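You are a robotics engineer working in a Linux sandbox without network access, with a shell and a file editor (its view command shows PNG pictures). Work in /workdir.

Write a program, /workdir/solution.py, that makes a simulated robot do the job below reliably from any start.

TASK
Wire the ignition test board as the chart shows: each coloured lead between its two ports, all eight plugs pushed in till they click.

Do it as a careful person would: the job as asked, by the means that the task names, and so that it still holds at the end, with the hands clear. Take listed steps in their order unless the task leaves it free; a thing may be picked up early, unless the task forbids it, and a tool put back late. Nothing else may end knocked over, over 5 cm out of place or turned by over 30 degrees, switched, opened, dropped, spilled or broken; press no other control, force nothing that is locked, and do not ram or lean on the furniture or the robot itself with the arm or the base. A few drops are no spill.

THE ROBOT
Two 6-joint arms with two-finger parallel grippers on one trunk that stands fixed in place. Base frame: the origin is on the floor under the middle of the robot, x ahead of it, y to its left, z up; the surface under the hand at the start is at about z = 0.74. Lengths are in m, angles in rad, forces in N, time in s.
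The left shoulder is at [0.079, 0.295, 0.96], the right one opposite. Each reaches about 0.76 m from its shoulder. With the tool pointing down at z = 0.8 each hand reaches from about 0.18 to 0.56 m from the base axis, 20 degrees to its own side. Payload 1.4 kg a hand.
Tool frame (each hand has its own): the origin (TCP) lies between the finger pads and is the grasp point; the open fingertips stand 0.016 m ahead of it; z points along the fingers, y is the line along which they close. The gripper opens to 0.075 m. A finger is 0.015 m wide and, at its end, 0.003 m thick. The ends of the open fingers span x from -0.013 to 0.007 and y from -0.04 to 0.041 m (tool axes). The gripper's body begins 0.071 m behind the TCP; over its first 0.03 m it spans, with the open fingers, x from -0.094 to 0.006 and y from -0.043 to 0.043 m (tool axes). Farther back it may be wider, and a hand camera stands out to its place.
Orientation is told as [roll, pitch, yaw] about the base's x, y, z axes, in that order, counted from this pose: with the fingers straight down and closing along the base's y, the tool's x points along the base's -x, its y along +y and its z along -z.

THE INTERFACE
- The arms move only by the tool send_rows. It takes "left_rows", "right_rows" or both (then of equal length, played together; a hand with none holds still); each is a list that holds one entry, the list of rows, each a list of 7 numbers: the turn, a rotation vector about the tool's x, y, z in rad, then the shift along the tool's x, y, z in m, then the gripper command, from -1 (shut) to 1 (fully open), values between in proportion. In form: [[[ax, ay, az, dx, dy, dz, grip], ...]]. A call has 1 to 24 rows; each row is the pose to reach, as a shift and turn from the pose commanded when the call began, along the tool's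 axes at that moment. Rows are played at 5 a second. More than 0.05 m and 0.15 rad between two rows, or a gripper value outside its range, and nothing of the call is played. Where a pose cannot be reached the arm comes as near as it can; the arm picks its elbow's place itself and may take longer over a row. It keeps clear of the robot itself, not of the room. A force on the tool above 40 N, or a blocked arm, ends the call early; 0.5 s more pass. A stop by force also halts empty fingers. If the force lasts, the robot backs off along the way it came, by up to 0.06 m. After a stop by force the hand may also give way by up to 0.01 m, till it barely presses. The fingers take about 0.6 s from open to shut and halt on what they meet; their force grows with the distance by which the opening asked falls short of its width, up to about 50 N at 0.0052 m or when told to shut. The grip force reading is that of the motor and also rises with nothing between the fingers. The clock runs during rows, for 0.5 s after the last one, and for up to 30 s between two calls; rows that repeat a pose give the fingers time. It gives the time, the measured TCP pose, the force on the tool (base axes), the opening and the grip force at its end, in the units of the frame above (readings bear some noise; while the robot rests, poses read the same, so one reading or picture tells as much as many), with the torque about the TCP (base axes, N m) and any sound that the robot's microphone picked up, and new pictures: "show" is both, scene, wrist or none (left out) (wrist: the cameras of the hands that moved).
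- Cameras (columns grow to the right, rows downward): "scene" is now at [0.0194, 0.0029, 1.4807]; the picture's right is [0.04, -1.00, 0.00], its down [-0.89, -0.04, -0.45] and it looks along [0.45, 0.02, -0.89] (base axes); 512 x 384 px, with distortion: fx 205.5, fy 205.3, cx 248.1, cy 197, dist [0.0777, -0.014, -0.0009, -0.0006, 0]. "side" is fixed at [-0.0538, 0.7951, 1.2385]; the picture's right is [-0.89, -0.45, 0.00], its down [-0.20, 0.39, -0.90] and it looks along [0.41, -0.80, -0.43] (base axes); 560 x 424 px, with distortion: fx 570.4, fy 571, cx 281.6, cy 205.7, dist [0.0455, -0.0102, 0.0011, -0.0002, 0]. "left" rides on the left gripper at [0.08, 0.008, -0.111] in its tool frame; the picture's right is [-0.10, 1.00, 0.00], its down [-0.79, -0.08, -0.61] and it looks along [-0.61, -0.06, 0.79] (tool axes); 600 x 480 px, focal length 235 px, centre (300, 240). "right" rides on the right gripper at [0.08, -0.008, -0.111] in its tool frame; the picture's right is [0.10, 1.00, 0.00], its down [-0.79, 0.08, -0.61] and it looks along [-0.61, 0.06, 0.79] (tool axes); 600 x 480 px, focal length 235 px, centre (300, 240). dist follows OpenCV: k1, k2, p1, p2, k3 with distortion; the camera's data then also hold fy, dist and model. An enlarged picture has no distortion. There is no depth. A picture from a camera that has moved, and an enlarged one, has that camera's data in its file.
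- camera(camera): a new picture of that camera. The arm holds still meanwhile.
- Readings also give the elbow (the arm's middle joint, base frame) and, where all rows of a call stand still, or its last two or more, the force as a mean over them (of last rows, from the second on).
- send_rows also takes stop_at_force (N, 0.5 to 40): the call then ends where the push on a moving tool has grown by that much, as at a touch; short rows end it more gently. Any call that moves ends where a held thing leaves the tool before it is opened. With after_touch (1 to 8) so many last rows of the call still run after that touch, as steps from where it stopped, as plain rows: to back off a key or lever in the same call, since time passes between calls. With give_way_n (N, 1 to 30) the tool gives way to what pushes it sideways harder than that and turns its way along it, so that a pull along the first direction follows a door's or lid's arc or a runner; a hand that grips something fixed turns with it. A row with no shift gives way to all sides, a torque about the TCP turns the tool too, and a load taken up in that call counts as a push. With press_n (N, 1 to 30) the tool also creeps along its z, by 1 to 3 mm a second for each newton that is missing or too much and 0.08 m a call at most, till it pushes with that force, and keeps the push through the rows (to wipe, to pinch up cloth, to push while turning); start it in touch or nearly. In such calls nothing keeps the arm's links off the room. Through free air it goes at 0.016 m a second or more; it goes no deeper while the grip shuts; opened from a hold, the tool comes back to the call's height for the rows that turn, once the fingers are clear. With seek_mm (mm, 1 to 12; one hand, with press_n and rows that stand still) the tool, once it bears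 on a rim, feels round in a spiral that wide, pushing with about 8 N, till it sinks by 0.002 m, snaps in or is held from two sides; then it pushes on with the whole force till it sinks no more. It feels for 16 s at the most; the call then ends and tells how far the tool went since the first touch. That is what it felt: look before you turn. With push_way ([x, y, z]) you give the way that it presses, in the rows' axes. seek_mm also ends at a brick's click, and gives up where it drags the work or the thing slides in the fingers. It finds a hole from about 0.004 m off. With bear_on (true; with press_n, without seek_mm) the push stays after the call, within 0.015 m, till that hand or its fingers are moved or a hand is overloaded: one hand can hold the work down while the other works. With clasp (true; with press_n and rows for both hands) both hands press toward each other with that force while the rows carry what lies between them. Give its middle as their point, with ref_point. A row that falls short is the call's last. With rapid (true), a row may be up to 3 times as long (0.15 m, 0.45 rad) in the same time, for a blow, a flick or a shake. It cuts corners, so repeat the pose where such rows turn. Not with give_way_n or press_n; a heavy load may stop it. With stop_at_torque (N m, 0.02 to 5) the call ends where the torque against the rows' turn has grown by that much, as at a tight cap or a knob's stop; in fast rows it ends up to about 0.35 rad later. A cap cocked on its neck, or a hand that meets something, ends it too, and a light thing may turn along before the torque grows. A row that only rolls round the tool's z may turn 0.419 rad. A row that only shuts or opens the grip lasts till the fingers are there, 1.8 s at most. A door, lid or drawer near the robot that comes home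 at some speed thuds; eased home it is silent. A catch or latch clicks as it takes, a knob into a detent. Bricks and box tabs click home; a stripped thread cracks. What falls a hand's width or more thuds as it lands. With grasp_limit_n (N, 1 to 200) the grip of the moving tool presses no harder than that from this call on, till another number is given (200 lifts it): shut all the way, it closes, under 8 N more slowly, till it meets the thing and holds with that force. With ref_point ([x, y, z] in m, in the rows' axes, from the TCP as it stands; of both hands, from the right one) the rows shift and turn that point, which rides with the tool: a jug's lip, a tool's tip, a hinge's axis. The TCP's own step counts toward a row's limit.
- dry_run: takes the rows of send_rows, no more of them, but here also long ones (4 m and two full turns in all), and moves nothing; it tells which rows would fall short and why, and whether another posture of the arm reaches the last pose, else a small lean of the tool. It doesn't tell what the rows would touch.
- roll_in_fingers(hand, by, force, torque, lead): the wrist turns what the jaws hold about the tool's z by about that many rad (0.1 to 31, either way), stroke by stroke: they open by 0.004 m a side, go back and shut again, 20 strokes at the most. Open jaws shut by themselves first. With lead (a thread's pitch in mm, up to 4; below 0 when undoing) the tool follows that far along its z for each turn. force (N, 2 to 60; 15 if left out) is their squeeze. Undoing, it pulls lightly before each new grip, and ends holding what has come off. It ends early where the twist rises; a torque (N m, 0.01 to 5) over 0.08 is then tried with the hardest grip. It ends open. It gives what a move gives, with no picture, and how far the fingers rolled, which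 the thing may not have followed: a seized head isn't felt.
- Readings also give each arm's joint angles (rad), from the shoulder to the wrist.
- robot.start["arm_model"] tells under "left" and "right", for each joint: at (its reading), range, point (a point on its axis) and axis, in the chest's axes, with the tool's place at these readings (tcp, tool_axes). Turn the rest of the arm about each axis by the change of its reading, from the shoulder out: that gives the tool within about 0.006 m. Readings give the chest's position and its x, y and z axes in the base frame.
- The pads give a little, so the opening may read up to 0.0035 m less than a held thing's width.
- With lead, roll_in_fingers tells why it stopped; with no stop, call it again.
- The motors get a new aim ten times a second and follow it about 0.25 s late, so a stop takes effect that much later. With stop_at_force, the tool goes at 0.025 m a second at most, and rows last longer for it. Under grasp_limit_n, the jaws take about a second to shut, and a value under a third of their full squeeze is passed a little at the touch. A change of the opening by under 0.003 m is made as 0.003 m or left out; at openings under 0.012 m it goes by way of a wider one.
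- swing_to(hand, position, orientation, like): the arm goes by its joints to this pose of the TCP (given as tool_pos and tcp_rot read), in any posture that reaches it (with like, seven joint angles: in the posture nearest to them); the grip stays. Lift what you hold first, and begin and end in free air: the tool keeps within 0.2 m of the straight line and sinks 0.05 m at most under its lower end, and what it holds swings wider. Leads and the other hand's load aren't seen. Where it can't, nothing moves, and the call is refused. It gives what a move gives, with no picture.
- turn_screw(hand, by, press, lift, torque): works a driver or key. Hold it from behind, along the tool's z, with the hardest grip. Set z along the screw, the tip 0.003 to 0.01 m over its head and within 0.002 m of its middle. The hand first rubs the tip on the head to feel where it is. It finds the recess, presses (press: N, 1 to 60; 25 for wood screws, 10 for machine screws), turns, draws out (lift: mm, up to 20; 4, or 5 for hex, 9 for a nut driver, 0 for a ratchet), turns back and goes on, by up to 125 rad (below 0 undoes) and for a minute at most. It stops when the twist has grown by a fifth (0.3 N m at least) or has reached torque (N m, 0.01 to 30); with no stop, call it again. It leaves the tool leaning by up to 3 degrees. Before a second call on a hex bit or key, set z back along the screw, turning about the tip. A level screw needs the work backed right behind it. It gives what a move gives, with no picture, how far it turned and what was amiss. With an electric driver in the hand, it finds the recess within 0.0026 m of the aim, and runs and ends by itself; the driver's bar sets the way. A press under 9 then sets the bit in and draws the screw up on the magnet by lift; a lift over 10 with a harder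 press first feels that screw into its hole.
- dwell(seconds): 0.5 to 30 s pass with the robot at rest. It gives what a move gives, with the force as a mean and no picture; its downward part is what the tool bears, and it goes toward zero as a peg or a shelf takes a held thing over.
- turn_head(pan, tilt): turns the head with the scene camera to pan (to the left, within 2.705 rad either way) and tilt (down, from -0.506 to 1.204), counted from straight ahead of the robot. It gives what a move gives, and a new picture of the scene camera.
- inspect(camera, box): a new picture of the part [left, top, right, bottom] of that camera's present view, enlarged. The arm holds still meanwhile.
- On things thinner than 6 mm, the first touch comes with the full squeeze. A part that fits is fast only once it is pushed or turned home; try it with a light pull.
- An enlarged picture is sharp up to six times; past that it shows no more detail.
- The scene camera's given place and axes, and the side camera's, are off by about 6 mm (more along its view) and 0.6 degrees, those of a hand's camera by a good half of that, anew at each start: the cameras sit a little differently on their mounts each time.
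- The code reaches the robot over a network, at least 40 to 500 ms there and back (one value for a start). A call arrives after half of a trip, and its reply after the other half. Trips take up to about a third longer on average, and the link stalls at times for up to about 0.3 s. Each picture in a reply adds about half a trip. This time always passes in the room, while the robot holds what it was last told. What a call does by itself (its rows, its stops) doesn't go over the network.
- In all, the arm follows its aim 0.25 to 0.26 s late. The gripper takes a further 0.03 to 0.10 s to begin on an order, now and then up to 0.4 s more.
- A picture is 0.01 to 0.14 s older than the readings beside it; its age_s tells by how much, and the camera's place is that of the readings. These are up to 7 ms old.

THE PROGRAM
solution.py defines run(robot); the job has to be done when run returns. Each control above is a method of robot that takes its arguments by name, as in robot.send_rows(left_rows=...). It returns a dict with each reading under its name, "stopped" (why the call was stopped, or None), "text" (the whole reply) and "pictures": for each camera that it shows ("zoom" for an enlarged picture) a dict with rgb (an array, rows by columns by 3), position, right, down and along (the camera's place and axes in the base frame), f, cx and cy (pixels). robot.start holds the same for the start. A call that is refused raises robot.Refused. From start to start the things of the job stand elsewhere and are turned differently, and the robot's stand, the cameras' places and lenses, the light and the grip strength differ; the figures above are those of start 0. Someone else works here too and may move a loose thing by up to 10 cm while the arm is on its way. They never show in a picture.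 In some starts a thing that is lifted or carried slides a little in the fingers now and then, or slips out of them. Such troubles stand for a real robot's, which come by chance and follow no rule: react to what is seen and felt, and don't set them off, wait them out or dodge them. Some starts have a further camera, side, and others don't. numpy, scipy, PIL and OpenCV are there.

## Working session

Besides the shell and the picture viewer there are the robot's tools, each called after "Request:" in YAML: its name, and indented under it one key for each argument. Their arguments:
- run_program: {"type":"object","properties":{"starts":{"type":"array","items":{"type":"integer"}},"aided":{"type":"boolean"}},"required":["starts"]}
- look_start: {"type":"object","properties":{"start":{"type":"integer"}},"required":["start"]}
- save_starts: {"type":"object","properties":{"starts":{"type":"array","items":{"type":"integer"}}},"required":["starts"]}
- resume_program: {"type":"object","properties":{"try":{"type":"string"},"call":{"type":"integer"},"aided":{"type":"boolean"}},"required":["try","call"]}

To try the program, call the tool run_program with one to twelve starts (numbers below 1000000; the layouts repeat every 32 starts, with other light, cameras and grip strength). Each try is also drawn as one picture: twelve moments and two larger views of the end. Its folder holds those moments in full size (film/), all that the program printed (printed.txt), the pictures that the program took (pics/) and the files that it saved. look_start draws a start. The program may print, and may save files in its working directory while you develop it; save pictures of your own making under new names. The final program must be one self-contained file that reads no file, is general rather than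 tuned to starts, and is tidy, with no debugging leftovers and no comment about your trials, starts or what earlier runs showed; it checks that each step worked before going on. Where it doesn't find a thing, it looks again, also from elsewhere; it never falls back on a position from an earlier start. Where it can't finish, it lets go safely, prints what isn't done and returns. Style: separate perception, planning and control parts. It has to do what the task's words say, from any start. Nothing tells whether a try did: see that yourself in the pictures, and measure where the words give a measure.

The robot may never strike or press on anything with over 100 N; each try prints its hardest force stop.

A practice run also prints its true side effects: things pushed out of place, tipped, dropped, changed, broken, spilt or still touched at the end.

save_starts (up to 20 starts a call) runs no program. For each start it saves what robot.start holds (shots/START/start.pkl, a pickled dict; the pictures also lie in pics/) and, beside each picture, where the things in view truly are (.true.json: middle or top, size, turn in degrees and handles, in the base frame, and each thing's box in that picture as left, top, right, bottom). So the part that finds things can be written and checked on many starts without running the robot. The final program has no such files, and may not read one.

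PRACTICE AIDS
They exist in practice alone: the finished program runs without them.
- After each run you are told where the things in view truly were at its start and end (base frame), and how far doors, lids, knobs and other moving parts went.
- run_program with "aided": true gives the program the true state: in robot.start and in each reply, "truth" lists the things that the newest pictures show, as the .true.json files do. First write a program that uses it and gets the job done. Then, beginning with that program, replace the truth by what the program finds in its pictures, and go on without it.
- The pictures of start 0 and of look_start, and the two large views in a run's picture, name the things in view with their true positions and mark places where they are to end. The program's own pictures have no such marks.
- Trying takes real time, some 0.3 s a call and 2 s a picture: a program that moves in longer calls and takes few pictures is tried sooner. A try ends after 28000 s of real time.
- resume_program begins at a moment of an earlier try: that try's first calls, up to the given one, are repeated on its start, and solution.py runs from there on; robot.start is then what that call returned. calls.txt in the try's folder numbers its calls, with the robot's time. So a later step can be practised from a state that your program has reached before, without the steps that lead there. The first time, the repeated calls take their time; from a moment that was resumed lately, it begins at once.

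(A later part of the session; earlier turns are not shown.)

Request:
run_program:
  starts: [342,343,344,345,346,347,348,349,350,351,352,353]
  aided: false

```text
start 342: the program ran to its end; ended at 500 s after 379 calls; force stops 0; side effects: none; picture: runs/054_start342/film.png
truly, at the start (base frame, m): red lead middle [0.298, 0.09, 0.742]; red bullet plug middle [0.299, 0.289, 0.746], turned 8.0 degrees; red bullet plug middle [0.298, -0.109, 0.746], turned 179.0 degrees; white lead middle [0.335, 0.046, 0.742]; white bullet plug middle [0.336, 0.205, 0.746], turned 178.0 degrees; white bullet plug middle [0.335, -0.113, 0.746], turned 7.0 degrees; yellow lead middle [0.378, 0.014, 0.742]; yellow bullet plug middle [0.381, 0.214, 0.746], turned 177.0 degrees; yellow bullet plug middle [0.377, -0.184, 0.746], turned 160.0 degrees; green lead middle [0.41, 0.02, 0.742]; green bullet plug middle [0.41, 0.179, 0.746], turned 1.0 degrees; green bullet plug middle [0.409, -0.139, 0.746], turned 11.0 degrees; thrust washer middle [0.332, 0.35, 0.748], turned 90.0 degrees; case dowel middle [0.39, 0.35, 0.754], turned 90.0 degrees; countershaft middle [0.5, 0.345, 0.795], turned 90.0 degrees; shift drum middle [0.45, 0.395, 0.791], turned 90.0 degrees
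truly, at the end (base frame, m): red lead middle [0.492, 0.138, 0.885]; red bullet plug middle [0.483, 0.238, 0.786], turned -176.0 degrees; red bullet plug middle [0.483, 0.053, 0.786], turned -124.0 degrees; white lead middle [0.491, 0.118, 0.873]; white bullet plug middle [0.483, 0.162, 0.786], turned -175.0 degrees; white bullet plug middle [0.483, 0.091, 0.786], turned -79.0 degrees; yellow lead middle [0.509, -0.107, 0.878]; yellow bullet plug middle [0.483, -0.023, 0.786], turned -101.0 degrees; yellow bullet plug middle [0.483, -0.207, 0.786], turned 4.0 degrees; green lead middle [0.489, -0.089, 0.875]; green bullet plug middle [0.483, -0.061, 0.786], turned -73.0 degrees; green bullet plug middle [0.483, -0.13, 0.786], turned 11.0 degrees; shift drum middle [0.45, 0.395, 0.791], turned 90.0 degrees; blue work t-shirt middle [0.469, -0.407, 0.783], its own corners (two of the hem, then the upper outer ends) [[0.585, -0.441, 0.742], [0.515, -0.299, 0.742], [0.464, -0.329, 0.749], [0.493, -0.449, 0.741]], the middle of its top edge [0.401, -0.303, 0.745], 12% lying open; case dowel middle [0.39, 0.4, 0.754], turned 90.0 degrees; thrust washer middle [0.332, 0.4, 0.748], turned 90.0 degrees
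All eight plugs have clicked into their ports.

start 343: the program ran to its end; ended at 578 s after 485 calls; force stops 0; side effects: none; picture: runs/054_start343/film.png
truly, at the start (base frame, m): red lead middle [0.339, 0.101, 0.742]; red bullet plug middle [0.333, 0.3, 0.746], turned 11.0 degrees; red bullet plug middle [0.345, -0.098, 0.746], turned -179.0 degrees; white lead middle [0.377, 0.153, 0.743]; white bullet plug middle [0.356, 0.311, 0.746], turned -174.0 degrees; white bullet plug middle [0.406, -0.003, 0.746], turned 13.0 degrees; yellow lead middle [0.404, 0.188, 0.744]; yellow bullet plug middle [0.429, 0.384, 0.746], turned -178.0 degrees; yellow bullet plug middle [0.363, -0.007, 0.746], turned -5.0 degrees; green lead middle [0.451, 0.075, 0.742]; green bullet plug middle [0.454, 0.234, 0.746], turned 0.0 degrees; green bullet plug middle [0.449, -0.084, 0.746], turned 11.0 degrees; thrust washer middle [0.382, 0.45, 0.748], turned 90.0 degrees; case dowel middle [0.44, 0.45, 0.754], turned 90.0 degrees; thrust washer middle [0.382, 0.5, 0.748], turned 90.0 degrees; countershaft middle [0.55, 0.445, 0.795], turned 90.0 degrees
truly, at the end (base frame, m): red lead middle [0.549, 0.24, 0.885]; red bullet plug middle [0.533, 0.338, 0.786], turned 169.0 degrees; red bullet plug middle [0.533, 0.153, 0.786], turned -67.0 degrees; white lead middle [0.538, 0.214, 0.873]; white bullet plug middle [0.533, 0.262, 0.786], turned 165.0 degrees; white bullet plug middle [0.533, 0.191, 0.786], turned -48.0 degrees; yellow lead middle [0.504, 0.012, 0.849]; yellow bullet plug middle [0.533, -0.107, 0.786], turned -89.0 degrees; yellow bullet plug middle [0.533, 0.077, 0.786], turned -33.0 degrees; green lead middle [0.54, 0.009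, 0.875]; green bullet plug middle [0.533, 0.039, 0.786], turned -145.0 degrees; green bullet plug middle [0.533, -0.03, 0.786], turned 30.0 degrees; shift drum middle [0.5, 0.495, 0.791], turned 90.0 degrees; thrust washer middle [0.382, 0.45, 0.748], turned 90.0 degrees; thrust washer middle [0.382, 0.5, 0.748], turned 90.0 degrees; case dowel middle [0.44, 0.45, 0.754], turned 90.0 degrees
Setback: the pin did not find its hole
All eight plugs have clicked into their ports.

start 344: the program ran to its end; ended at 803 s after 569 calls; force stops 0; side effects: none; picture: runs/054_start344/film.png
truly, at the start (base frame, m): red lead middle [0.358, 0.093, 0.742]; red bullet plug middle [0.373, 0.291, 0.746], turned 175.0 degrees; red bullet plug middle [0.344, -0.106, 0.746], turned -4.0 degrees; white lead middle [0.402, 0.133, 0.742]; white bullet plug middle [0.422, 0.29, 0.746], turned 168.0 degrees; white bullet plug middle [0.397, -0.026, 0.746], turned 1.0 degrees; yellow lead middle [0.385, 0.012, 0.744]; yellow bullet plug middle [0.467, 0.192, 0.746], turned 150.0 degrees; yellow bullet plug middle [0.336, -0.18, 0.746], turned -6.0 degrees; green lead middle [0.429, -0.047, 0.742]; green bullet plug middle [0.444, 0.111, 0.746], turned 0.0 degrees; green bullet plug middle [0.415, -0.206, 0.746], turned -3.0 degrees; thrust washer middle [0.382, 0.35, 0.748], turned 90.0 degrees; case dowel middle [0.44, 0.35, 0.754], turned 90.0 degrees; thrust washer middle [0.382, 0.4, 0.748], turned 90.0 degrees; case dowel middle [0.44, 0.4, 0.754], turned 90.0 degrees
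truly, at the end (base frame, m): red lead middle [0.545, 0.139, 0.885]; red bullet plug middle [0.533, 0.238, 0.786], turned -174.0 degrees; red bullet plug middle [0.533, 0.053, 0.786], turned -80.0 degrees; white lead middle [0.544, 0.115, 0.871]; white bullet plug middle [0.533, 0.162, 0.786], turned 173.0 degrees; white bullet plug middle [0.533, 0.091, 0.786], turned -79.0 degrees; yellow lead middle [0.551, -0.106, 0.881]; yellow bullet plug middle [0.533, -0.023, 0.786], turned -57.0 degrees; yellow bullet plug middle [0.533, -0.207, 0.786], turned -21.0 degrees; green lead middle [0.545, -0.091, 0.875]; green bullet plug middle [0.533, -0.061, 0.786], turned -146.0 degrees; green bullet plug middle [0.533, -0.13, 0.786], turned 2.0 degrees; shift drum middle [0.5, 0.395, 0.791], turned 90.0 degrees; thrust washer middle [0.382, 0.4, 0.748], turned 90.0 degrees; blue work t-shirt middle [0.519, -0.407, 0.783], its own corners (two of the hem, then the upper outer ends) [[0.635, -0.441, 0.742], [0.565, -0.299, 0.742], [0.514, -0.329, 0.749], [0.543, -0.449, 0.741]], the middle of its top edge [0.451, -0.303, 0.745], 12% lying open; thrust washer middle [0.382, 0.35, 0.748], turned 90.0 degrees
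All eight plugs have clicked into their ports.

start 345: the program ran to its end; ended at 584 s after 428 calls; force stops 0; side effects: none; picture: runs/054_start345/film.png
truly, at the start (base frame, m): red lead middle [0.364, -0.013, 0.742]; red bullet plug middle [0.387, 0.181, 0.746], turned 3.0 degrees; red bullet plug middle [0.339, -0.207, 0.746], turned 178.0 degrees; white lead middle [0.346, -0.041, 0.744]; white bullet plug middle [0.306, 0.112, 0.746], turned 20.0 degrees; white bullet plug middle [0.4, -0.19, 0.746], turned -157.0 degrees; yellow lead middle [0.413, -0.107, 0.742]; yellow bullet plug middle [0.427, 0.091, 0.746], turned 171.0 degrees; yellow bullet plug middle [0.396, -0.305, 0.746], turned 171.0 degrees; green lead middle [0.462, -0.09, 0.742]; green bullet plug middle [0.464, 0.069, 0.746], turned 0.0 degrees; green bullet plug middle [0.459, -0.249, 0.746], turned 11.0 degrees; purple marked gear middle [0.37, 0.51, 0.748], turned 90.0 degrees; thrust washer middle [0.382, 0.3, 0.748], turned 90.0 degrees; case dowel middle [0.44, 0.3, 0.754], turned 90.0 degrees; thrust washer middle [0.382, 0.25, 0.748], turned 90.0 degrees
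truly, at the end (base frame, m): red lead middle [0.546, 0.039, 0.885]; red bullet plug middle [0.533, 0.138, 0.786], turned 177.0 degrees; red bullet plug middle [0.533, -0.047, 0.786], turned -88.0 degrees; white lead middle [0.541, 0.015, 0.874]; white bullet plug middle [0.533, 0.062, 0.786], turned 146.0 degrees; white bullet plug middle [0.533, -0.009, 0.786], turned -11.0 degrees; yellow lead middle [0.549, -0.207, 0.883]; yellow bullet plug middle [0.533, -0.123, 0.786], turned -115.0 degrees; yellow bullet plug middle [0.533, -0.307, 0.786], turned 6.0 degrees; green lead middle [0.545, -0.187, 0.874]; green bullet plug middle [0.533, -0.161, 0.786], turned -118.0 degrees; green bullet plug middle [0.533, -0.23, 0.786], turned 19.0 degrees; purple marked gear middle [0.37, 0.51, 0.748], turned 90.0 degrees; blue work t-shirt middle [0.518, -0.507, 0.783], its own corners (two of the hem, then the upper outer ends) [[0.635, -0.541, 0.742], [0.565, -0.4, 0.742], [0.514, -0.429, 0.749], [0.543, -0.549, 0.741]], the middle of its top edge [0.451, -0.403, 0.745], 12% lying open; thrust washer middle [0.382, 0.3, 0.748], turned 90.0 degrees; shift drum middle [0.5, 0.295, 0.791], turned 90.0 degrees
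Looking again: the chart could not be read
All eight plugs have clicked into their ports.

start 346: the program ran to its end; ended at 500 s after 389 calls; force stops 0; side effects: none; picture: runs/054_start346/film.png
truly, at the start (base frame, m): red lead middle [0.352, 0.049, 0.742]; red bullet plug middle [0.358, 0.248, 0.746], turned 11.0 degrees; red bullet plug middle [0.346, -0.15, 0.746], turned 177.0 degrees; white lead middle [0.379, 0.042, 0.742]; white bullet plug middle [0.385, 0.201, 0.746], turned 171.0 degrees; white bullet plug middle [0.379, -0.117, 0.746], turned 175.0 degrees; yellow lead middle [0.403, 0.082, 0.742]; yellow bullet plug middle [0.391, 0.281, 0.746], turned -179.0 degrees; yellow bullet plug middle [0.415, -0.117, 0.746], turned -178.0 degrees; green lead middle [0.457, 0.031, 0.742]; green bullet plug middle [0.459, 0.19, 0.746], turned 1.0 degrees; green bullet plug middle [0.457, -0.128, 0.746], turned 11.0 degrees; thrust washer middle [0.382, 0.4, 0.748], turned 90.0 degrees; case dowel middle [0.44, 0.4, 0.754], turned 90.0 degrees; countershaft middle [0.55, 0.395, 0.795], turned 90.0 degrees; shift drum middle [0.5, 0.445, 0.791], turned 90.0 degrees
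truly, at the end (base frame, m): red lead middle [0.546, 0.189, 0.885]; red bullet plug middle [0.533, 0.288, 0.786], turned 172.0 degrees; red bullet plug middle [0.533, 0.103, 0.786], turned -69.0 degrees; white lead middle [0.54, 0.171, 0.873]; white bullet plug middle [0.533, 0.212, 0.786], turned -113.0 degrees; white bullet plug middle [0.533, 0.141, 0.786], turned -82.0 degrees; yellow lead middle [0.553, -0.056, 0.88]; yellow bullet plug middle [0.533, 0.027, 0.786], turned -80.0 degrees; yellow bullet plug middle [0.533, -0.157, 0.786], turned -22.0 degrees; green lead middle [0.541, -0.044, 0.876]; green bullet plug middle [0.533, -0.011, 0.786], turned -168.0 degrees; green bullet plug middle [0.533, -0.08, 0.786], turned 15.0 degrees; shift drum middle [0.5, 0.445, 0.791], turned 90.0 degrees; thrust washer middle [0.382, 0.45, 0.748], turned 90.0 degrees; thrust washer middle [0.382, 0.4, 0.748], turned 90.0 degrees; case dowel middle [0.44, 0.45, 0.754], turned 90.0 degrees
All eight plugs have clicked into their ports.

start 347: the program ran to its end; ended at 667 s after 457 calls; force stops 0; side effects: none; picture: runs/054_start347/film.png
truly, at the start (base frame, m): red lead middle [0.34, 0.007, 0.742]; red bullet plug middle [0.334, 0.206, 0.746], turned 10.0 degrees; red bullet plug middle [0.346, -0.192, 0.746], turned -179.0 degrees; white lead middle [0.382, 0.003, 0.742]; white bullet plug middle [0.38, 0.162, 0.746], turned 179.0 degrees; white bullet plug middle [0.384, -0.156, 0.746], turned 8.0 degrees; yellow lead middle [0.444, 0.061, 0.742]; yellow bullet plug middle [0.462, 0.26, 0.746], turned 173.0 degrees; yellow bullet plug middle [0.427, -0.137, 0.746], turned 155.0 degrees; green lead middle [0.457, -0.045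, 0.742]; green bullet plug middle [0.461, 0.114, 0.746], turned 0.0 degrees; green bullet plug middle [0.454, -0.204, 0.746], turned 11.0 degrees; thrust washer middle [0.382, 0.35, 0.748], turned 90.0 degrees; case dowel middle [0.44, 0.35, 0.754], turned 90.0 degrees; thrust washer middle [0.382, 0.4, 0.748], turned 90.0 degrees; countershaft middle [0.55, 0.345, 0.795], turned 90.0 degrees
truly, at the end (base frame, m): red lead middle [0.547, 0.139, 0.885]; red bullet plug middle [0.533, 0.238, 0.786], turned 174.0 degrees; red bullet plug middle [0.533, 0.053, 0.786], turned -75.0 degrees; white lead middle [0.543, 0.116, 0.872]; white bullet plug middle [0.533, 0.162, 0.786], turned 177.0 degrees; white bullet plug middle [0.533, 0.091, 0.786], turned -76.0 degrees; yellow lead middle [0.548, -0.107, 0.883]; yellow bullet plug middle [0.533, -0.023, 0.786], turned -100.0 degrees; yellow bullet plug middle [0.533, -0.207, 0.786], turned 23.0 degrees; green lead middle [0.545, -0.084, 0.873]; green bullet plug middle [0.533, -0.061, 0.786], turned -106.0 degrees; green bullet plug middle [0.533, -0.13, 0.786], turned 20.0 degrees; shift drum middle [0.5, 0.395, 0.791], turned 90.0 degrees; thrust washer middle [0.382, 0.4, 0.748], turned 90.0 degrees; case dowel middle [0.44, 0.4, 0.754], turned 90.0 degrees; blue work t-shirt middle [0.518, -0.407, 0.783], its own corners (two of the hem, then the upper outer ends) [[0.635, -0.441, 0.742], [0.565, -0.3, 0.742], [0.514, -0.329, 0.749], [0.543, -0.449, 0.741]], the middle of its top edge [0.451, -0.303, 0.745], 12% lying open
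All eight plugs have clicked into their ports.

start 348: the program ran to its end; ended at 634 s after 396 calls; force stops 0; side effects: none; picture: runs/054_start348/film.png
truly, at the start (base frame, m): red lead middle [0.304, 0.024, 0.742]; red bullet plug middle [0.302, 0.223, 0.746], turned 9.0 degrees; red bullet plug middle [0.305, -0.175, 0.746], turned 180.0 degrees; white lead middle [0.337, 0.099, 0.742]; white bullet plug middle [0.333, 0.257, 0.746], turned 180.0 degrees; white bullet plug middle [0.34, -0.061, 0.746], turned 9.0 degrees; yellow lead middle [0.373, 0.075, 0.742]; yellow bullet plug middle [0.383, 0.274, 0.746], turned 175.0 degrees; yellow bullet plug middle [0.364, -0.124, 0.746], turned 175.0 degrees; green lead middle [0.395, 0.035, 0.742]; green bullet plug middle [0.423, 0.19, 0.746], turned 160.0 degrees; green bullet plug middle [0.393, -0.123, 0.746], turned 4.0 degrees; thrust washer middle [0.332, 0.4, 0.748], turned 90.0 degrees; blue work t-shirt middle [0.469, -0.357, 0.783], its own corners (two of the hem, then the upper outer ends) [[0.585, -0.391, 0.742], [0.515, -0.249, 0.742], [0.464, -0.279, 0.749], [0.493, -0.399, 0.741]], the middle of its top edge [0.401, -0.253, 0.745], 12% lying open; case dowel middle [0.39, 0.4, 0.754], turned 90.0 degrees; countershaft middle [0.5, 0.395, 0.795], turned 90.0 degrees
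truly, at the end (base frame, m): red lead middle [0.491, 0.193, 0.886]; red bullet plug middle [0.483, 0.103, 0.786], turned -49.0 degrees; white lead middle [0.489, 0.171, 0.874]; white bullet plug middle [0.483, 0.212, 0.786], turned -180.0 degrees; white bullet plug middle [0.483, 0.141, 0.786], turned -42.0 degrees; yellow lead middle [0.504, -0.056, 0.88]; yellow bullet plug middle [0.483, 0.027, 0.786], turned -90.0 degrees; yellow bullet plug middle [0.483, -0.157, 0.786], turned -4.0 degrees; green lead middle [0.496, -0.036, 0.873]; green bullet plug middle [0.483, -0.011, 0.786], turned -103.0 degrees; green bullet plug middle [0.483, -0.08, 0.786], turned 8.0 degrees; shift drum middle [0.45, 0.445, 0.791], turned 90.0 degrees; case dowel middle [0.39, 0.45, 0.754], turned 90.0 degrees; thrust washer middle [0.332, 0.45, 0.748], turned 90.0 degrees; case dowel middle [0.39, 0.4, 0.754], turned 90.0 degrees; thrust washer middle [0.332, 0.4, 0.748], turned 90.0 degrees
All eight plugs have clicked into their ports.

start 349: the program ran to its end; ended at 468 s after 383 calls; force stops 0; side effects: none; picture: runs/054_start349/film.png
truly, at the start (base frame, m): red lead middle [0.347, 0.073, 0.742]; red bullet plug middle [0.345, 0.272, 0.746], turned 9.0 degrees; red bullet plug middle [0.348, -0.126, 0.746], turned 180.0 degrees; white lead middle [0.386, 0.055, 0.742]; white bullet plug middle [0.387, 0.214, 0.746], turned 178.0 degrees; white bullet plug middle [0.385, -0.104, 0.746], turned 7.0 degrees; yellow lead middle [0.427, 0.041, 0.742]; yellow bullet plug middle [0.429, 0.24, 0.746], turned 177.0 degrees; yellow bullet plug middle [0.425, -0.158, 0.746], turned 160.0 degrees; green lead middle [0.464, 0.02, 0.742];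 green bullet plug middle [0.463, 0.18, 0.746], turned 2.0 degrees; green bullet plug middle [0.466, -0.138, 0.746], turned 12.0 degrees; thrust washer middle [0.382, 0.4, 0.748], turned 90.0 degrees; case dowel middle [0.44, 0.4, 0.754], turned 90.0 degrees; countershaft middle [0.55, 0.395, 0.795], turned 90.0 degrees; thrust washer middle [0.382, 0.45, 0.748], turned 90.0 degrees
truly, at the end (base frame, m): red lead middle [0.548, 0.19, 0.885]; red bullet plug middle [0.533, 0.288, 0.786], turned 175.0 degrees; red bullet plug middle [0.533, 0.103, 0.786], turned -70.0 degrees; white lead middle [0.541, 0.17, 0.874]; white bullet plug middle [0.533, 0.212, 0.786], turned -179.0 degrees; white bullet plug middle [0.533, 0.141, 0.786], turned -34.0 degrees; yellow lead middle [0.547, -0.056, 0.883]; yellow bullet plug middle [0.533, 0.027, 0.786], turned -100.0 degrees; yellow bullet plug middle [0.533, -0.157, 0.786], turned 2.0 degrees; green lead middle [0.544, -0.037, 0.874]; green bullet plug middle [0.533, -0.011, 0.786], turned -146.0 degrees; green bullet plug middle [0.533, -0.08, 0.786], turned 34.0 degrees; shift drum middle [0.5, 0.445, 0.791], turned 90.0 degrees; thrust washer middle [0.382, 0.45, 0.748], turned 90.0 degrees; thrust washer middle [0.382, 0.4, 0.748], turned 90.0 degrees; case dowel middle [0.44, 0.45, 0.754], turned 90.0 degrees
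All eight plugs have clicked into their ports.

start 350: the program ran to its end; ended at 528 s after 381 calls; force stops 0; side effects: none; picture: runs/054_start350/film.png
truly, at the start (base frame, m): red lead middle [0.35, 0.12, 0.742]; red bullet plug middle [0.364, 0.318, 0.746], turned 4.0 degrees; red bullet plug middle [0.336, -0.079, 0.746], turned 175.0 degrees; white lead middle [0.44, 0.177, 0.742]; white bullet plug middle [0.441, 0.336, 0.746], turned 178.0 degrees; white bullet plug middle [0.441, 0.018, 0.746], turned 6.0 degrees; yellow lead middle [0.415, 0.06, 0.742]; yellow bullet plug middle [0.42, 0.259, 0.746], turned 176.0 degrees; yellow bullet plug middle [0.411, -0.139, 0.746], turned 157.0 degrees; green lead middle [0.462, 0.056, 0.742]; green bullet plug middle [0.464, 0.215, 0.746], turned 0.0 degrees; green bullet plug middle [0.46, -0.103, 0.746], turned 11.0 degrees; thrust washer middle [0.382, 0.4, 0.748], turned 90.0 degrees; case dowel middle [0.44, 0.4, 0.754], turned 90.0 degrees; thrust washer middle [0.382, 0.45, 0.748], turned 90.0 degrees; shift drum middle [0.5, 0.445, 0.791], turned 90.0 degrees
truly, at the end (base frame, m): red lead middle [0.545, 0.189, 0.885]; red bullet plug middle [0.533, 0.288, 0.786], turned -177.0 degrees; red bullet plug middle [0.533, 0.103, 0.786], turned -69.0 degrees; white lead middle [0.541, 0.166, 0.873]; white bullet plug middle [0.533, 0.212, 0.786], turned 164.0 degrees; white bullet plug middle [0.533, 0.141, 0.786], turned -38.0 degrees; yellow lead middle [0.549, -0.057, 0.882]; yellow bullet plug middle [0.533, 0.027, 0.786], turned -88.0 degrees; yellow bullet plug middle [0.533, -0.157, 0.786], turned -2.0 degrees; green lead middle [0.543, -0.034, 0.873];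 green bullet plug middle [0.533, -0.011, 0.786], turned -103.0 degrees; green bullet plug middle [0.533, -0.08, 0.786], turned 33.0 degrees; shift drum middle [0.5, 0.445, 0.791], turned 90.0 degrees; thrust washer middle [0.382, 0.45, 0.748], turned 90.0 degrees; thrust washer middle [0.382, 0.4, 0.748], turned 90.0 degrees; case dowel middle [0.44, 0.45, 0.754], turned 90.0 degrees
All eight plugs have clicked into their ports.

start 351: the program crashed; ended at 520 s after 432 calls; force stops 1, the hardest at 40 N; side effects: none; picture: runs/054_start351/film.png
truly, at the start (base frame, m): red lead middle [0.283, 0.029, 0.742]; red bullet plug middle [0.291, 0.228, 0.746], turned 6.0 degrees; red bullet plug middle [0.274, -0.169, 0.746], turned 177.0 degrees; white lead middle [0.321, -0.005, 0.742]; white bullet plug middle [0.32, 0.153, 0.746], turned 179.0 degrees; white bullet plug middle [0.322, -0.165, 0.746], turned 8.0 degrees; yellow lead middle [0.379, 0.089, 0.742]; yellow bullet plug middle [0.408, 0.286, 0.746], turned 170.0 degrees; yellow bullet plug middle [0.352, -0.108, 0.746], turned 152.0 degrees; green lead middle [0.406, 0.035, 0.742]; green bullet plug middle [0.406, 0.194, 0.746], turned 1.0 degrees; green bullet plug middle [0.406, -0.124, 0.746], turned 12.0 degrees; thrust washer middle [0.332, 0.4, 0.748], turned 90.0 degrees; case dowel middle [0.39, 0.4, 0.754], turned 90.0 degrees; countershaft middle [0.5, 0.395, 0.795], turned 90.0 degrees; shift drum middle [0.45, 0.445, 0.791], turned 90.0 degrees
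truly, at the end (base frame, m): red lead middle [0.489, 0.167, 0.85]; red bullet plug middle [0.483, 0.103, 0.786], turned -79.0 degrees; white lead middle [0.495, 0.17, 0.874]; white bullet plug middle [0.483, 0.212, 0.786], turned 178.0 degrees; white bullet plug middle [0.483, 0.141, 0.786], turned -42.0 degrees; yellow lead middle [0.47, -0.035, 0.814]; yellow bullet plug middle [0.4, 0.125, 0.746], turned -148.0 degrees; yellow bullet plug middle [0.483, -0.157, 0.786], turned -2.0 degrees; green lead middle [0.485, -0.044, 0.876]; green bullet plug middle [0.483, -0.011, 0.786], turned 175.0 degrees; green bullet plug middle [0.483, -0.08, 0.786], turned 32.0 degrees; shift drum middle [0.45, 0.445, 0.791], turned 90.0 degrees; case dowel middle [0.39, 0.45, 0.754], turned 90.0 degrees; thrust washer middle [0.332, 0.45, 0.748], turned 90.0 degrees; case dowel middle [0.39, 0.4, 0.754], turned 90.0 degrees; thrust washer middle [0.332, 0.4, 0.748], turned 90.0 degrees
Traceback (most recent call last):
  File "solution.py", line 2016, in run
    job.wire()
    ~~~~~~~~^^
  File "solution.py", line 1998, in wire
    transfer.carry_out()
    ~~~~~~~~~~~~~~~~~~^^
  File "solution.py", line 1862, in carry_out
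    self.pick()
    ~~~~~~~~~^^
  File "solution.py", line 1667, in pick
    self.hover()
    ~~~~~~~~~~^^
  File "solution.py", line 1578, in hover
    plug, crowded = (last, 0.0) if self.standing else self.sight()
                                                      ~~~~~~~~~~^^
  File "solution.py", line 1554, in sight
    seen = find_plugs([arm.camera.moved(arm.tool)], board, colour, plan, *((0, 0.12) if flat else (0.3, 0.4)))
  File "solution.py", line 659, in find_plugs
    plug = best_outline(view, plug, doubts, (3.0, 2.0, 1.2, 0.7))[0]
           ~~~~~~~~~~~~^^^^^^^^^^^^^^^^^^^^^^^^^^^^^^^^^^^^^^^^^^
  File "solution.py", line 759, in best_outline
    fits.append(match_edges(view, Plug(rough.middle + axis * BODY_LENGTH / 2, axis), doubts, False, reaches))
                ~~~~~~~~~~~^^^^^^^^^^^^^^^^^^^^^^^^^^^^^^^^^^^^^^^^^^^^^^^^^^^^^^^^^^^^^^^^^^^^^^^^^^^^^^^^^
  File "solution.py", line 722, in match_edges
    points, normals, weights = plug_outline(view, start, held)
                               ~~~~~~~~~~~~^^^^^^^^^^^^^^^^^^^
  File "solution.py", line 689, in plug_outline
    free &= [cv2.pointPolygonTest(other, (float(u), float(v)), True) < -gap / 2 for u, v in along(pixels)]
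TypeError: ufunc 'bitwise_and' not supported for the input types, and the inputs could not be safely coerced to any supported types according to the casting rule ''safe''

start 352: the program ran to its end; ended at 620 s after 467 calls; force stops 0; side effects: none; picture: runs/054_start352/film.png
truly, at the start (base frame, m): red lead middle [0.265, 0.031, 0.742]; red bullet plug middle [0.245, 0.229, 0.746], turned 7.0 degrees; red bullet plug middle [0.285, -0.167, 0.746], turned -174.0 degrees; white lead middle [0.289, 0.057, 0.743]; white bullet plug middle [0.285, 0.216, 0.746], turned 178.0 degrees; white bullet plug middle [0.311, -0.1, 0.746], turned 13.0 degrees; yellow lead middle [0.316, 0.042, 0.742]; yellow bullet plug middle [0.312, 0.242, 0.746], turned 155.0 degrees; yellow bullet plug middle [0.321, -0.156, 0.746], turned 180.0 degrees; green lead middle [0.344, 0.08, 0.742]; green bullet plug middle [0.346, 0.239, 0.746], turned 0.0 degrees; green bullet plug middle [0.341, -0.078, 0.746], turned 13.0 degrees; countershaft middle [0.45, 0.395, 0.795], turned 90.0 degrees; case dowel middle [0.34, 0.4, 0.754], turned 90.0 degrees; thrust washer middle [0.282, 0.4, 0.748], turned 90.0 degrees; shift drum middle [0.4, 0.445, 0.791], turned 90.0 degrees
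truly, at the end (base frame, m): red lead middle [0.467, 0.19, 0.876]; red bullet plug middle [0.433, 0.288, 0.786], turned -180.0 degrees; red bullet plug middle [0.433, 0.103, 0.786], turned -41.0 degrees; white lead middle [0.451, 0.163, 0.869]; white bullet plug middle [0.433, 0.212, 0.786], turned 166.0 degrees; white bullet plug middle [0.433, 0.141, 0.786], turned -58.0 degrees; yellow lead middle [0.448, -0.062, 0.886]; yellow bullet plug middle [0.433, 0.027, 0.786], turned 140.0 degrees; yellow bullet plug middle [0.433, -0.157, 0.786], turned 36.0 degrees; green lead middle [0.446, -0.04, 0.874]; green bullet plug middle [0.433, -0.011, 0.786], turned -177.0 degrees; green bullet plug middle [0.433, -0.08, 0.786], turned 13.0 degrees; shift drum middle [0.4, 0.445, 0.791], turned 90.0 degrees; countershaft middle [0.45, 0.395, 0.795], turned 90.0 degrees; main shaft middle [0.5, 0.445, 0.803], turned 90.0 degrees; case dowel middle [0.34, 0.45, 0.754], turned 90.0 degrees
All eight plugs have clicked into their ports.

start 353: the program ran to its end; ended at 475 s after 381 calls; force stops 0; side effects: none; picture: runs/054_start353/film.png
truly, at the start (base frame, m): red lead middle [0.332, 0.042, 0.742]; red bullet plug middle [0.334, 0.241, 0.746], turned 8.0 degrees; red bullet plug middle [0.33, -0.157, 0.746], turned 179.0 degrees; white lead middle [0.383, -0.002, 0.742]; white bullet plug middle [0.374, 0.157, 0.746], turned -178.0 degrees; white bullet plug middle [0.393, -0.161, 0.746], turned 11.0 degrees; yellow lead middle [0.411, -0.03, 0.742]; yellow bullet plug middle [0.407, 0.169, 0.746], turned 179.0 degrees; yellow bullet plug middle [0.416, -0.229, 0.746], turned 162.0 degrees; green lead middle [0.457, 0.07, 0.742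]; green bullet plug middle [0.461, 0.229, 0.746], turned 0.0 degrees; green bullet plug middle [0.453, -0.089, 0.746], turned 10.0 degrees; thrust washer middle [0.382, 0.35, 0.748], turned 90.0 degrees; case dowel middle [0.44, 0.35, 0.754], turned 90.0 degrees; thrust washer middle [0.382, 0.4, 0.748], turned 90.0 degrees; case dowel middle [0.44, 0.4, 0.754], turned 90.0 degrees
truly, at the end (base frame, m): red lead middle [0.545, 0.142, 0.886]; red bullet plug middle [0.533, 0.238, 0.786], turned 172.0 degrees; red bullet plug middle [0.533, 0.053, 0.786], turned -51.0 degrees; white lead middle [0.546, 0.12, 0.873]; white bullet plug middle [0.533, 0.162, 0.786], turned -178.0 degrees; white bullet plug middle [0.533, 0.091, 0.786], turned -36.0 degrees; yellow lead middle [0.55, -0.106, 0.882]; yellow bullet plug middle [0.533, -0.023, 0.786], turned -101.0 degrees; yellow bullet plug middle [0.533, -0.207, 0.786], turned -3.0 degrees; green lead middle [0.544, -0.087, 0.874]; green bullet plug middle [0.533, -0.061, 0.786], turned -123.0 degrees; green bullet plug middle [0.533, -0.13, 0.786], turned 24.0 degrees; shift drum middle [0.5, 0.395, 0.791], turned 90.0 degrees; thrust washer middle [0.382, 0.4, 0.748], turned 90.0 degrees; blue work t-shirt middle [0.519, -0.407, 0.783], its own corners (two of the hem, then the upper outer ends) [[0.635, -0.441, 0.742], [0.565, -0.299, 0.742], [0.514, -0.329, 0.749], [0.543, -0.449, 0.741]], the middle of its top edge [0.451, -0.303, 0.745], 12% lying open; thrust washer middle [0.382, 0.35, 0.748], turned 90.0 degrees
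All eight plugs have clicked into their ports.
```

```bash
cd /workdir; sed -n 600,800p solution.py; tail -60 runs/054_start351/calls.txt | cut -c1-220
```

```text
    def rate(trials):
        middles = middle + trials[:, :3] @ ways
        scores = colour_scores(view, tint, middles, pointing(trials[:, 3], trials[:, 4]))
        return scores - distance_cost(middles, trials[:, 4]) - 0.2 * ramp(-trials[:, 4], 0.05, 0.5)

    random = np.random.default_rng(0)
    trials = np.c_[random.normal(size=(4000, 3)) * (spread[0], spread[0], spread[1]),
                   random.uniform(*headings, 4000), random.uniform(*dips, 4000)]
    jitter = np.array([1.5 * MM, 1.5 * MM, spread[1] / 2, 0.15, 0.2])
    for _ in range(12):
        elite = trials[np.argsort(-rate(trials))[:25]]
        trials = np.r_[elite, np.repeat(elite, 16, 0) + random.normal(size=(400, 5)) * jitter]
        jitter *= 0.8
    best = elite[:1]
    axis = pointing(*best[0, 3:])
    return Plug(middle + best[0, :3] @ ways + axis * BODY_LENGTH / 2, axis), rate(best)[0]


def thick_spots(mask):
    """The cells in the middle of each blob that is about as thick as a plug's body."""
    depth = cv2.distanceTransform(mask, cv2.DIST_L2, 5) * PLAN_STEP
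    count, labels, stats, middles = cv2.connectedComponentsWithStats((depth > 3.9 * MM).astype(np.uint8))
    return [np.round(middles[k, ::-1]).astype(int) for k in range(1, count)
            if 4 < stats[k, cv2.CC_STAT_AREA] and depth[labels == k].max() < 11 * MM]


# What scores under SURE may well be a stretch of cable rather than a plug.
Sighting = namedtuple("Sighting", "plug score strand crowding")
SURE, LIKELY, FAINT = 0.66, 0.5, 0.28


def find_plugs(views, board, colour, plan, usual_dip, dip_spread):
    """The plugs of a colour that lie within this plan of the table, the likeliest first.

    Their pins are expected to dip by about usual_dip.  Plugs joined by a stretch of cable
    that nothing covers have the same strand.
    """
    mask = (np.max([view.sample(view.tint(colour), plan) for view in views], 0) > 0.5).astype(np.uint8)
    if colour == "white":
        mask[board.ground(plan) > TABLE_Z] = 0
    strands = cv2.connectedComponents(mask)[1]

    def lift(middles, dips):
        return middles[..., 2] - board.ground(middles) - resting_height(dips)

    def afloat(middles, dips):
        return 0.05 * np.log1p((lift(middles, dips) / 0.004) ** 2) + 0.024 * np.abs(dips - usual_dip) / dip_spread

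    def doubts(plug):
        dip = np.arcsin(-plug.axis[2])
        return np.array([lift(plug.middle, dip) / 0.004, (dip - usual_dip) / dip_spread])

    sightings = []
    for cell in thick_spots(mask):
        spot = plan[tuple(cell)]
        view = clearest(views, spot)
        middle = view.on_level(view.project(spot), board.ground(spot) + 0.011)
        plug, score = match_colour(view, colour, middle, (1.5 * MM, 6 * MM), afloat, (-np.pi, np.pi), (-0.1, 1.3))
        if score > 0.45:
            plug = best_outline(view, plug, doubts, (3.0, 2.0, 1.2, 0.7))[0]
            if not really_standing(views, board, colour, plug):
                sightings.append(Sighting(plug, score, strands[tuple(cell)], crowding(views, plug, colour)))
    sightings.sort(key=lambda s: -s.score)
    return [s for k, s in enumerate(sightings)
            if all(np.linalg.norm(s.plug.middle - t.plug.middle) > 0.03 for t in sightings[:k])]


def plug_outline(view, plug, held):
    """Points on the plug's outline in this view, their normals in the picture and weights."""
    angles = np.linspace(0, 2 * np.pi, 72, endpoint=False)[:, None]
    first, second = across(plug.axis)
    ring = np.cos(angles) * first + np.sin(angles) * second
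    hulls = []
    for part in PLUG_PARTS:
        points = (plug.at(part[:, :1])[:, None] + part[:, 1, None, None] * ring).reshape(-1, 3)
        pixels = view.project(points).astype(np.float32)
        order = cv2.convexHull(pixels, clockwise=False, returnPoints=False)[:, 0]
        hulls.append((points[np.r_[order, order[0]]], pixels[np.r_[order, order[0]]]))
    gap = max(0.7 * MM * view.pixels_per_metre(plug.face), 1.0)
    outline = []
    for k, (points, pixels) in enumerate(hulls):
        length = np.r_[0, np.cumsum(np.linalg.norm(np.diff(pixels, axis=0), axis=1))]
        stations = np.arange(0, length[-1], gap)

        def along(values, ahead=0.0):
            return np.stack([np.interp((stations + ahead) % length[-1], length, v) for v in values.T], -1)

        free = np.ones(len(stations), bool)
        for _, other in hulls[:k] + hulls[k + 1:]:
            free &= [cv2.pointPolygonTest(other, (float(u), float(v)), True) < -gap / 2 for u, v in along(pixels)]
        normals = unit(along(pixels, 0.3 * gap) - along(pixels, -0.3 * gap)) @ [[0, -1], [1, 0]]
        outline.append((along(points)[free], normals[free], np.full(free.sum(), 0.6 if k == 0 else 1.0)))
    points, normals, weights = (np.concatenate(values) for values in zip(*outline))
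    if held:
        offsets = points - plug.face
        aside = np.abs(offsets @ unit(np.cross(plug.axis, plug.face - view.eye)))
        weights = weights * ((offsets @ plug.axis > -6 * MM) | (aside < 4.2 * MM))
    return points[weights > 0], normals[weights > 0], weights[weights > 0]


def nearest_edges(image, pixels, normals, reach):
    """Along each normal, the offset of the clearest edge within reach, and its contrast."""
    offsets = np.arange(-reach - 1, reach + 1.01, 0.5)
    probes = (pixels[:, None] + offsets[:, None] * normals[:, None] - 0.5).astype(np.float32)
    values = cv2.remap(image, probes[..., 0], probes[..., 1], cv2.INTER_LINEAR, borderMode=cv2.BORDER_REPLICATE)
    contrast, offsets = np.linalg.norm(values[:, 2:] - values[:, :-2], axis=-1), offsets[1:-1]
    before, here, after = contrast[:, :-2], contrast[:, 1:-1], contrast[:, 2:]
    merit = here * np.exp(-0.5 * (offsets[1:-1] / reach) ** 2) * (here >= before) * (here >= after)
    best = np.arange(len(pixels)), merit.argmax(1)
    bend = np.minimum(before[best] - 2 * here[best] + after[best], -1e-6)
    between = np.clip(0.5 * (before[best] - after[best]) / bend, -1, 1)
    return offsets[1:-1][best[1]] + 0.5 * between, here[best] * (merit[best] > 0)


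def match_edges(view, plug, doubts, held=False, reaches=(2.0, 1.2, 0.7, 0.4, 0.3)):
    """Fit the plug's outline to the picture's edges; also gives the share that lies on one.

    doubts(plug) tells, in standard deviations, how far a fit is from what else is known.
    """
    image = cv2.GaussianBlur(view.rgb, (0, 0), 0.9)
    for reach in reaches:
        start, scale = plug, view.pixels_per_metre(plug.face) * MM
        points, normals, weights = plug_outline(view, start, held)
        pixels = view.project(points)
        offsets, contrast = nearest_edges(image, pixels, normals, max(reach * scale, 2.0))
        edges = pixels + offsets[:, None] * normals
        weights = weights * ramp(contrast, 2.5, 12) * ((pixels > 3) & (pixels < view.size - 3)).all(1)
        ways, floor = np.array(across(start.axis)), 0.08 + 0.3 / scale

        def motion(x):
            return twist(np.r_[x[:2] @ ways, x[2:]], start.face)

        def misses(x):
            return ((view.project(apply(motion(x), points)) - edges) * normals).sum(1) / scale

        def misfit(x, trust):
            return np.r_[misses(x) * trust, doubts(start.moved(motion(x)))]

        change = np.zeros(5)
        for k in range(6):
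            spread = max(reach / 2 / 1.5 ** k, floor)
            trust = weights / (1 + (misses(change) / spread) ** 2) / (2 * spread)
            now = misfit(change, trust)
            slopes = np.stack([(misfit(change + h, trust) - now) / 1e-6 for h in np.eye(5) * 1e-6], 1)
            change = change - np.linalg.lstsq(slopes, now, rcond=None)[0]
        plug = start.moved(motion(change))
    return plug, np.mean(ramp(weights, 0.05, 0.3) / (1 + (misses(change) / (1.5 * floor)) ** 2))


def best_outline(view, rough, doubts, reaches=(2.0, 1.2, 0.7, 0.4, 0.3)):
    """The best fit of a plug's outline, and its share on edges.

    A plug that points toward the camera looks much like one that points away, so several
    slants along the line of sight are tried.
    """
    ray = unit(rough.middle - view.eye)
    square, fits = unit(rough.axis - ray * (rough.axis @ ray)), []
    for slant in (-0.75, -0.4, -0.13, 0.13, 0.4, 0.75, 1.05):
        axis = square * np.cos(slant) + ray * np.sin(slant)
        fits.append(match_edges(view, Plug(rough.middle + axis * BODY_LENGTH / 2, axis), doubts, False, reaches))
    return max(fits, key=lambda fit: fit[1] - 0.03 * np.log1p(doubts(fit[0]) ** 2).sum())


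def measure_plug(view, colour, guess, spread, slack):
    """The plug near a guess in a hand camera's enlarged picture, or None.

    spread is the guess's uncertainty across and along the line of sight, slack in angle.
    """
    ray = unit(guess.middle - view.eye)
    heading, dip = np.arctan2(guess.axis[1], guess.axis[0]), np.arcsin(-guess.axis[2])
    swing = min(slack / max(np.cos(dip), 0.1), np.pi)

    def astray(middles, _):
        return 0.03 * np.log1p(((middles - guess.middle) @ ray / spread[1]) ** 2)

    def doubts(plug):
        return np.r_[(plug.middle - guess.middle) @ ray / spread[1], (plug.axis - guess.axis) / slack,
                     (plug.middle - guess.middle) / 0.05]

    found, score = match_colour(view, colour, guess.middle, spread, astray,
                                (heading - swing, heading + swing), (dip - slack, dip + slack))
    plug, share = best_outline(view, found if score > 0.35 else guess, doubts)
    return plug if share > 0.52 else None


def measure_held(view, guess):
    """The plug between the fingers and the share of its outline found, all in the tool frame."""
    def doubts(plug):
        return np.r_[plug.grip[1] / 0.001, plug.axis[1] / 0.03,
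                     (plug.grip - guess.grip) / 0.003, (plug.axis - guess.axis) / 0.12]

    best = match_edges(view, guess, doubts, True, (1.0, 0.6, 0.4, 0.3))
    for slide, swivel in ((0, 0), (3, 0), (-3, 0), (0, 0.25), (0, -0.25), (6, 0), (-6, 0), (9, 0)):
        if best[1] < (0.78 if swivel else 0.66):
            start = guess.moved(twist(np.r_[0, swivel, 0, slide * MM * guess.axis], guess.grip))
            fit = match_edges(view, start, doubts, True)
            best = fit if fit[1] > best[1] + 0.04 * (best[1] > 0.66) else best
    return best


def crowding(views, plug, colour):
373 439.6 s inspect
374 441.1 s send_rows
375 441.2 s camera
376 444.0 s send_rows
377 444.1 s camera
378 444.3 s inspect
379 444.6 s dry_run
380 450.1 s send_rows
381 450.1 s camera
382 450.5 s inspect
383 451.0 s dry_run
384 456.5 s send_rows
385 456.5 s camera
386 457.7 s send_rows
387 459.1 s send_rows
388 462.3 s send_rows
389 462.4 s inspect
390 462.5 s inspect
391 469.9 s send_rows
392 470.0 s camera
393 470.7 s inspect
394 472.7 s send_rows
395 472.8 s inspect
396 474.5 s send_rows
397 474.6 s inspect
398 475.8 s send_rows
399 475.9 s inspect
400 477.1 s send_rows
401 478.4 s send_rows
402 478.4 s inspect
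403 478.7 s dry_run
404 484.1 s send_rows
405 485.9 s send_rows
406 486.0 s camera
407 486.4 s inspect
408 487.8 s send_rows
409 487.9 s camera
410 489.4 s send_rows
411 489.5 s camera
412 491.0 s send_rows
413 491.1 s camera
414 492.6 s send_rows
415 492.7 s camera
416 492.9 s inspect
417 494.3 s send_rows
418 494.4 s camera
419 497.1 s send_rows
420 497.2 s camera
421 497.4 s inspect
422 497.6 s dry_run
423 503.0 s send_rows
424 503.1 s camera
425 504.2 s send_rows
426 505.6 s send_rows
427 508.6 s send_rows
428 508.7 s inspect
429 508.8 s inspect
430 514.1 s send_rows
431 514.2 s camera
432 519.9 s send_rows
```

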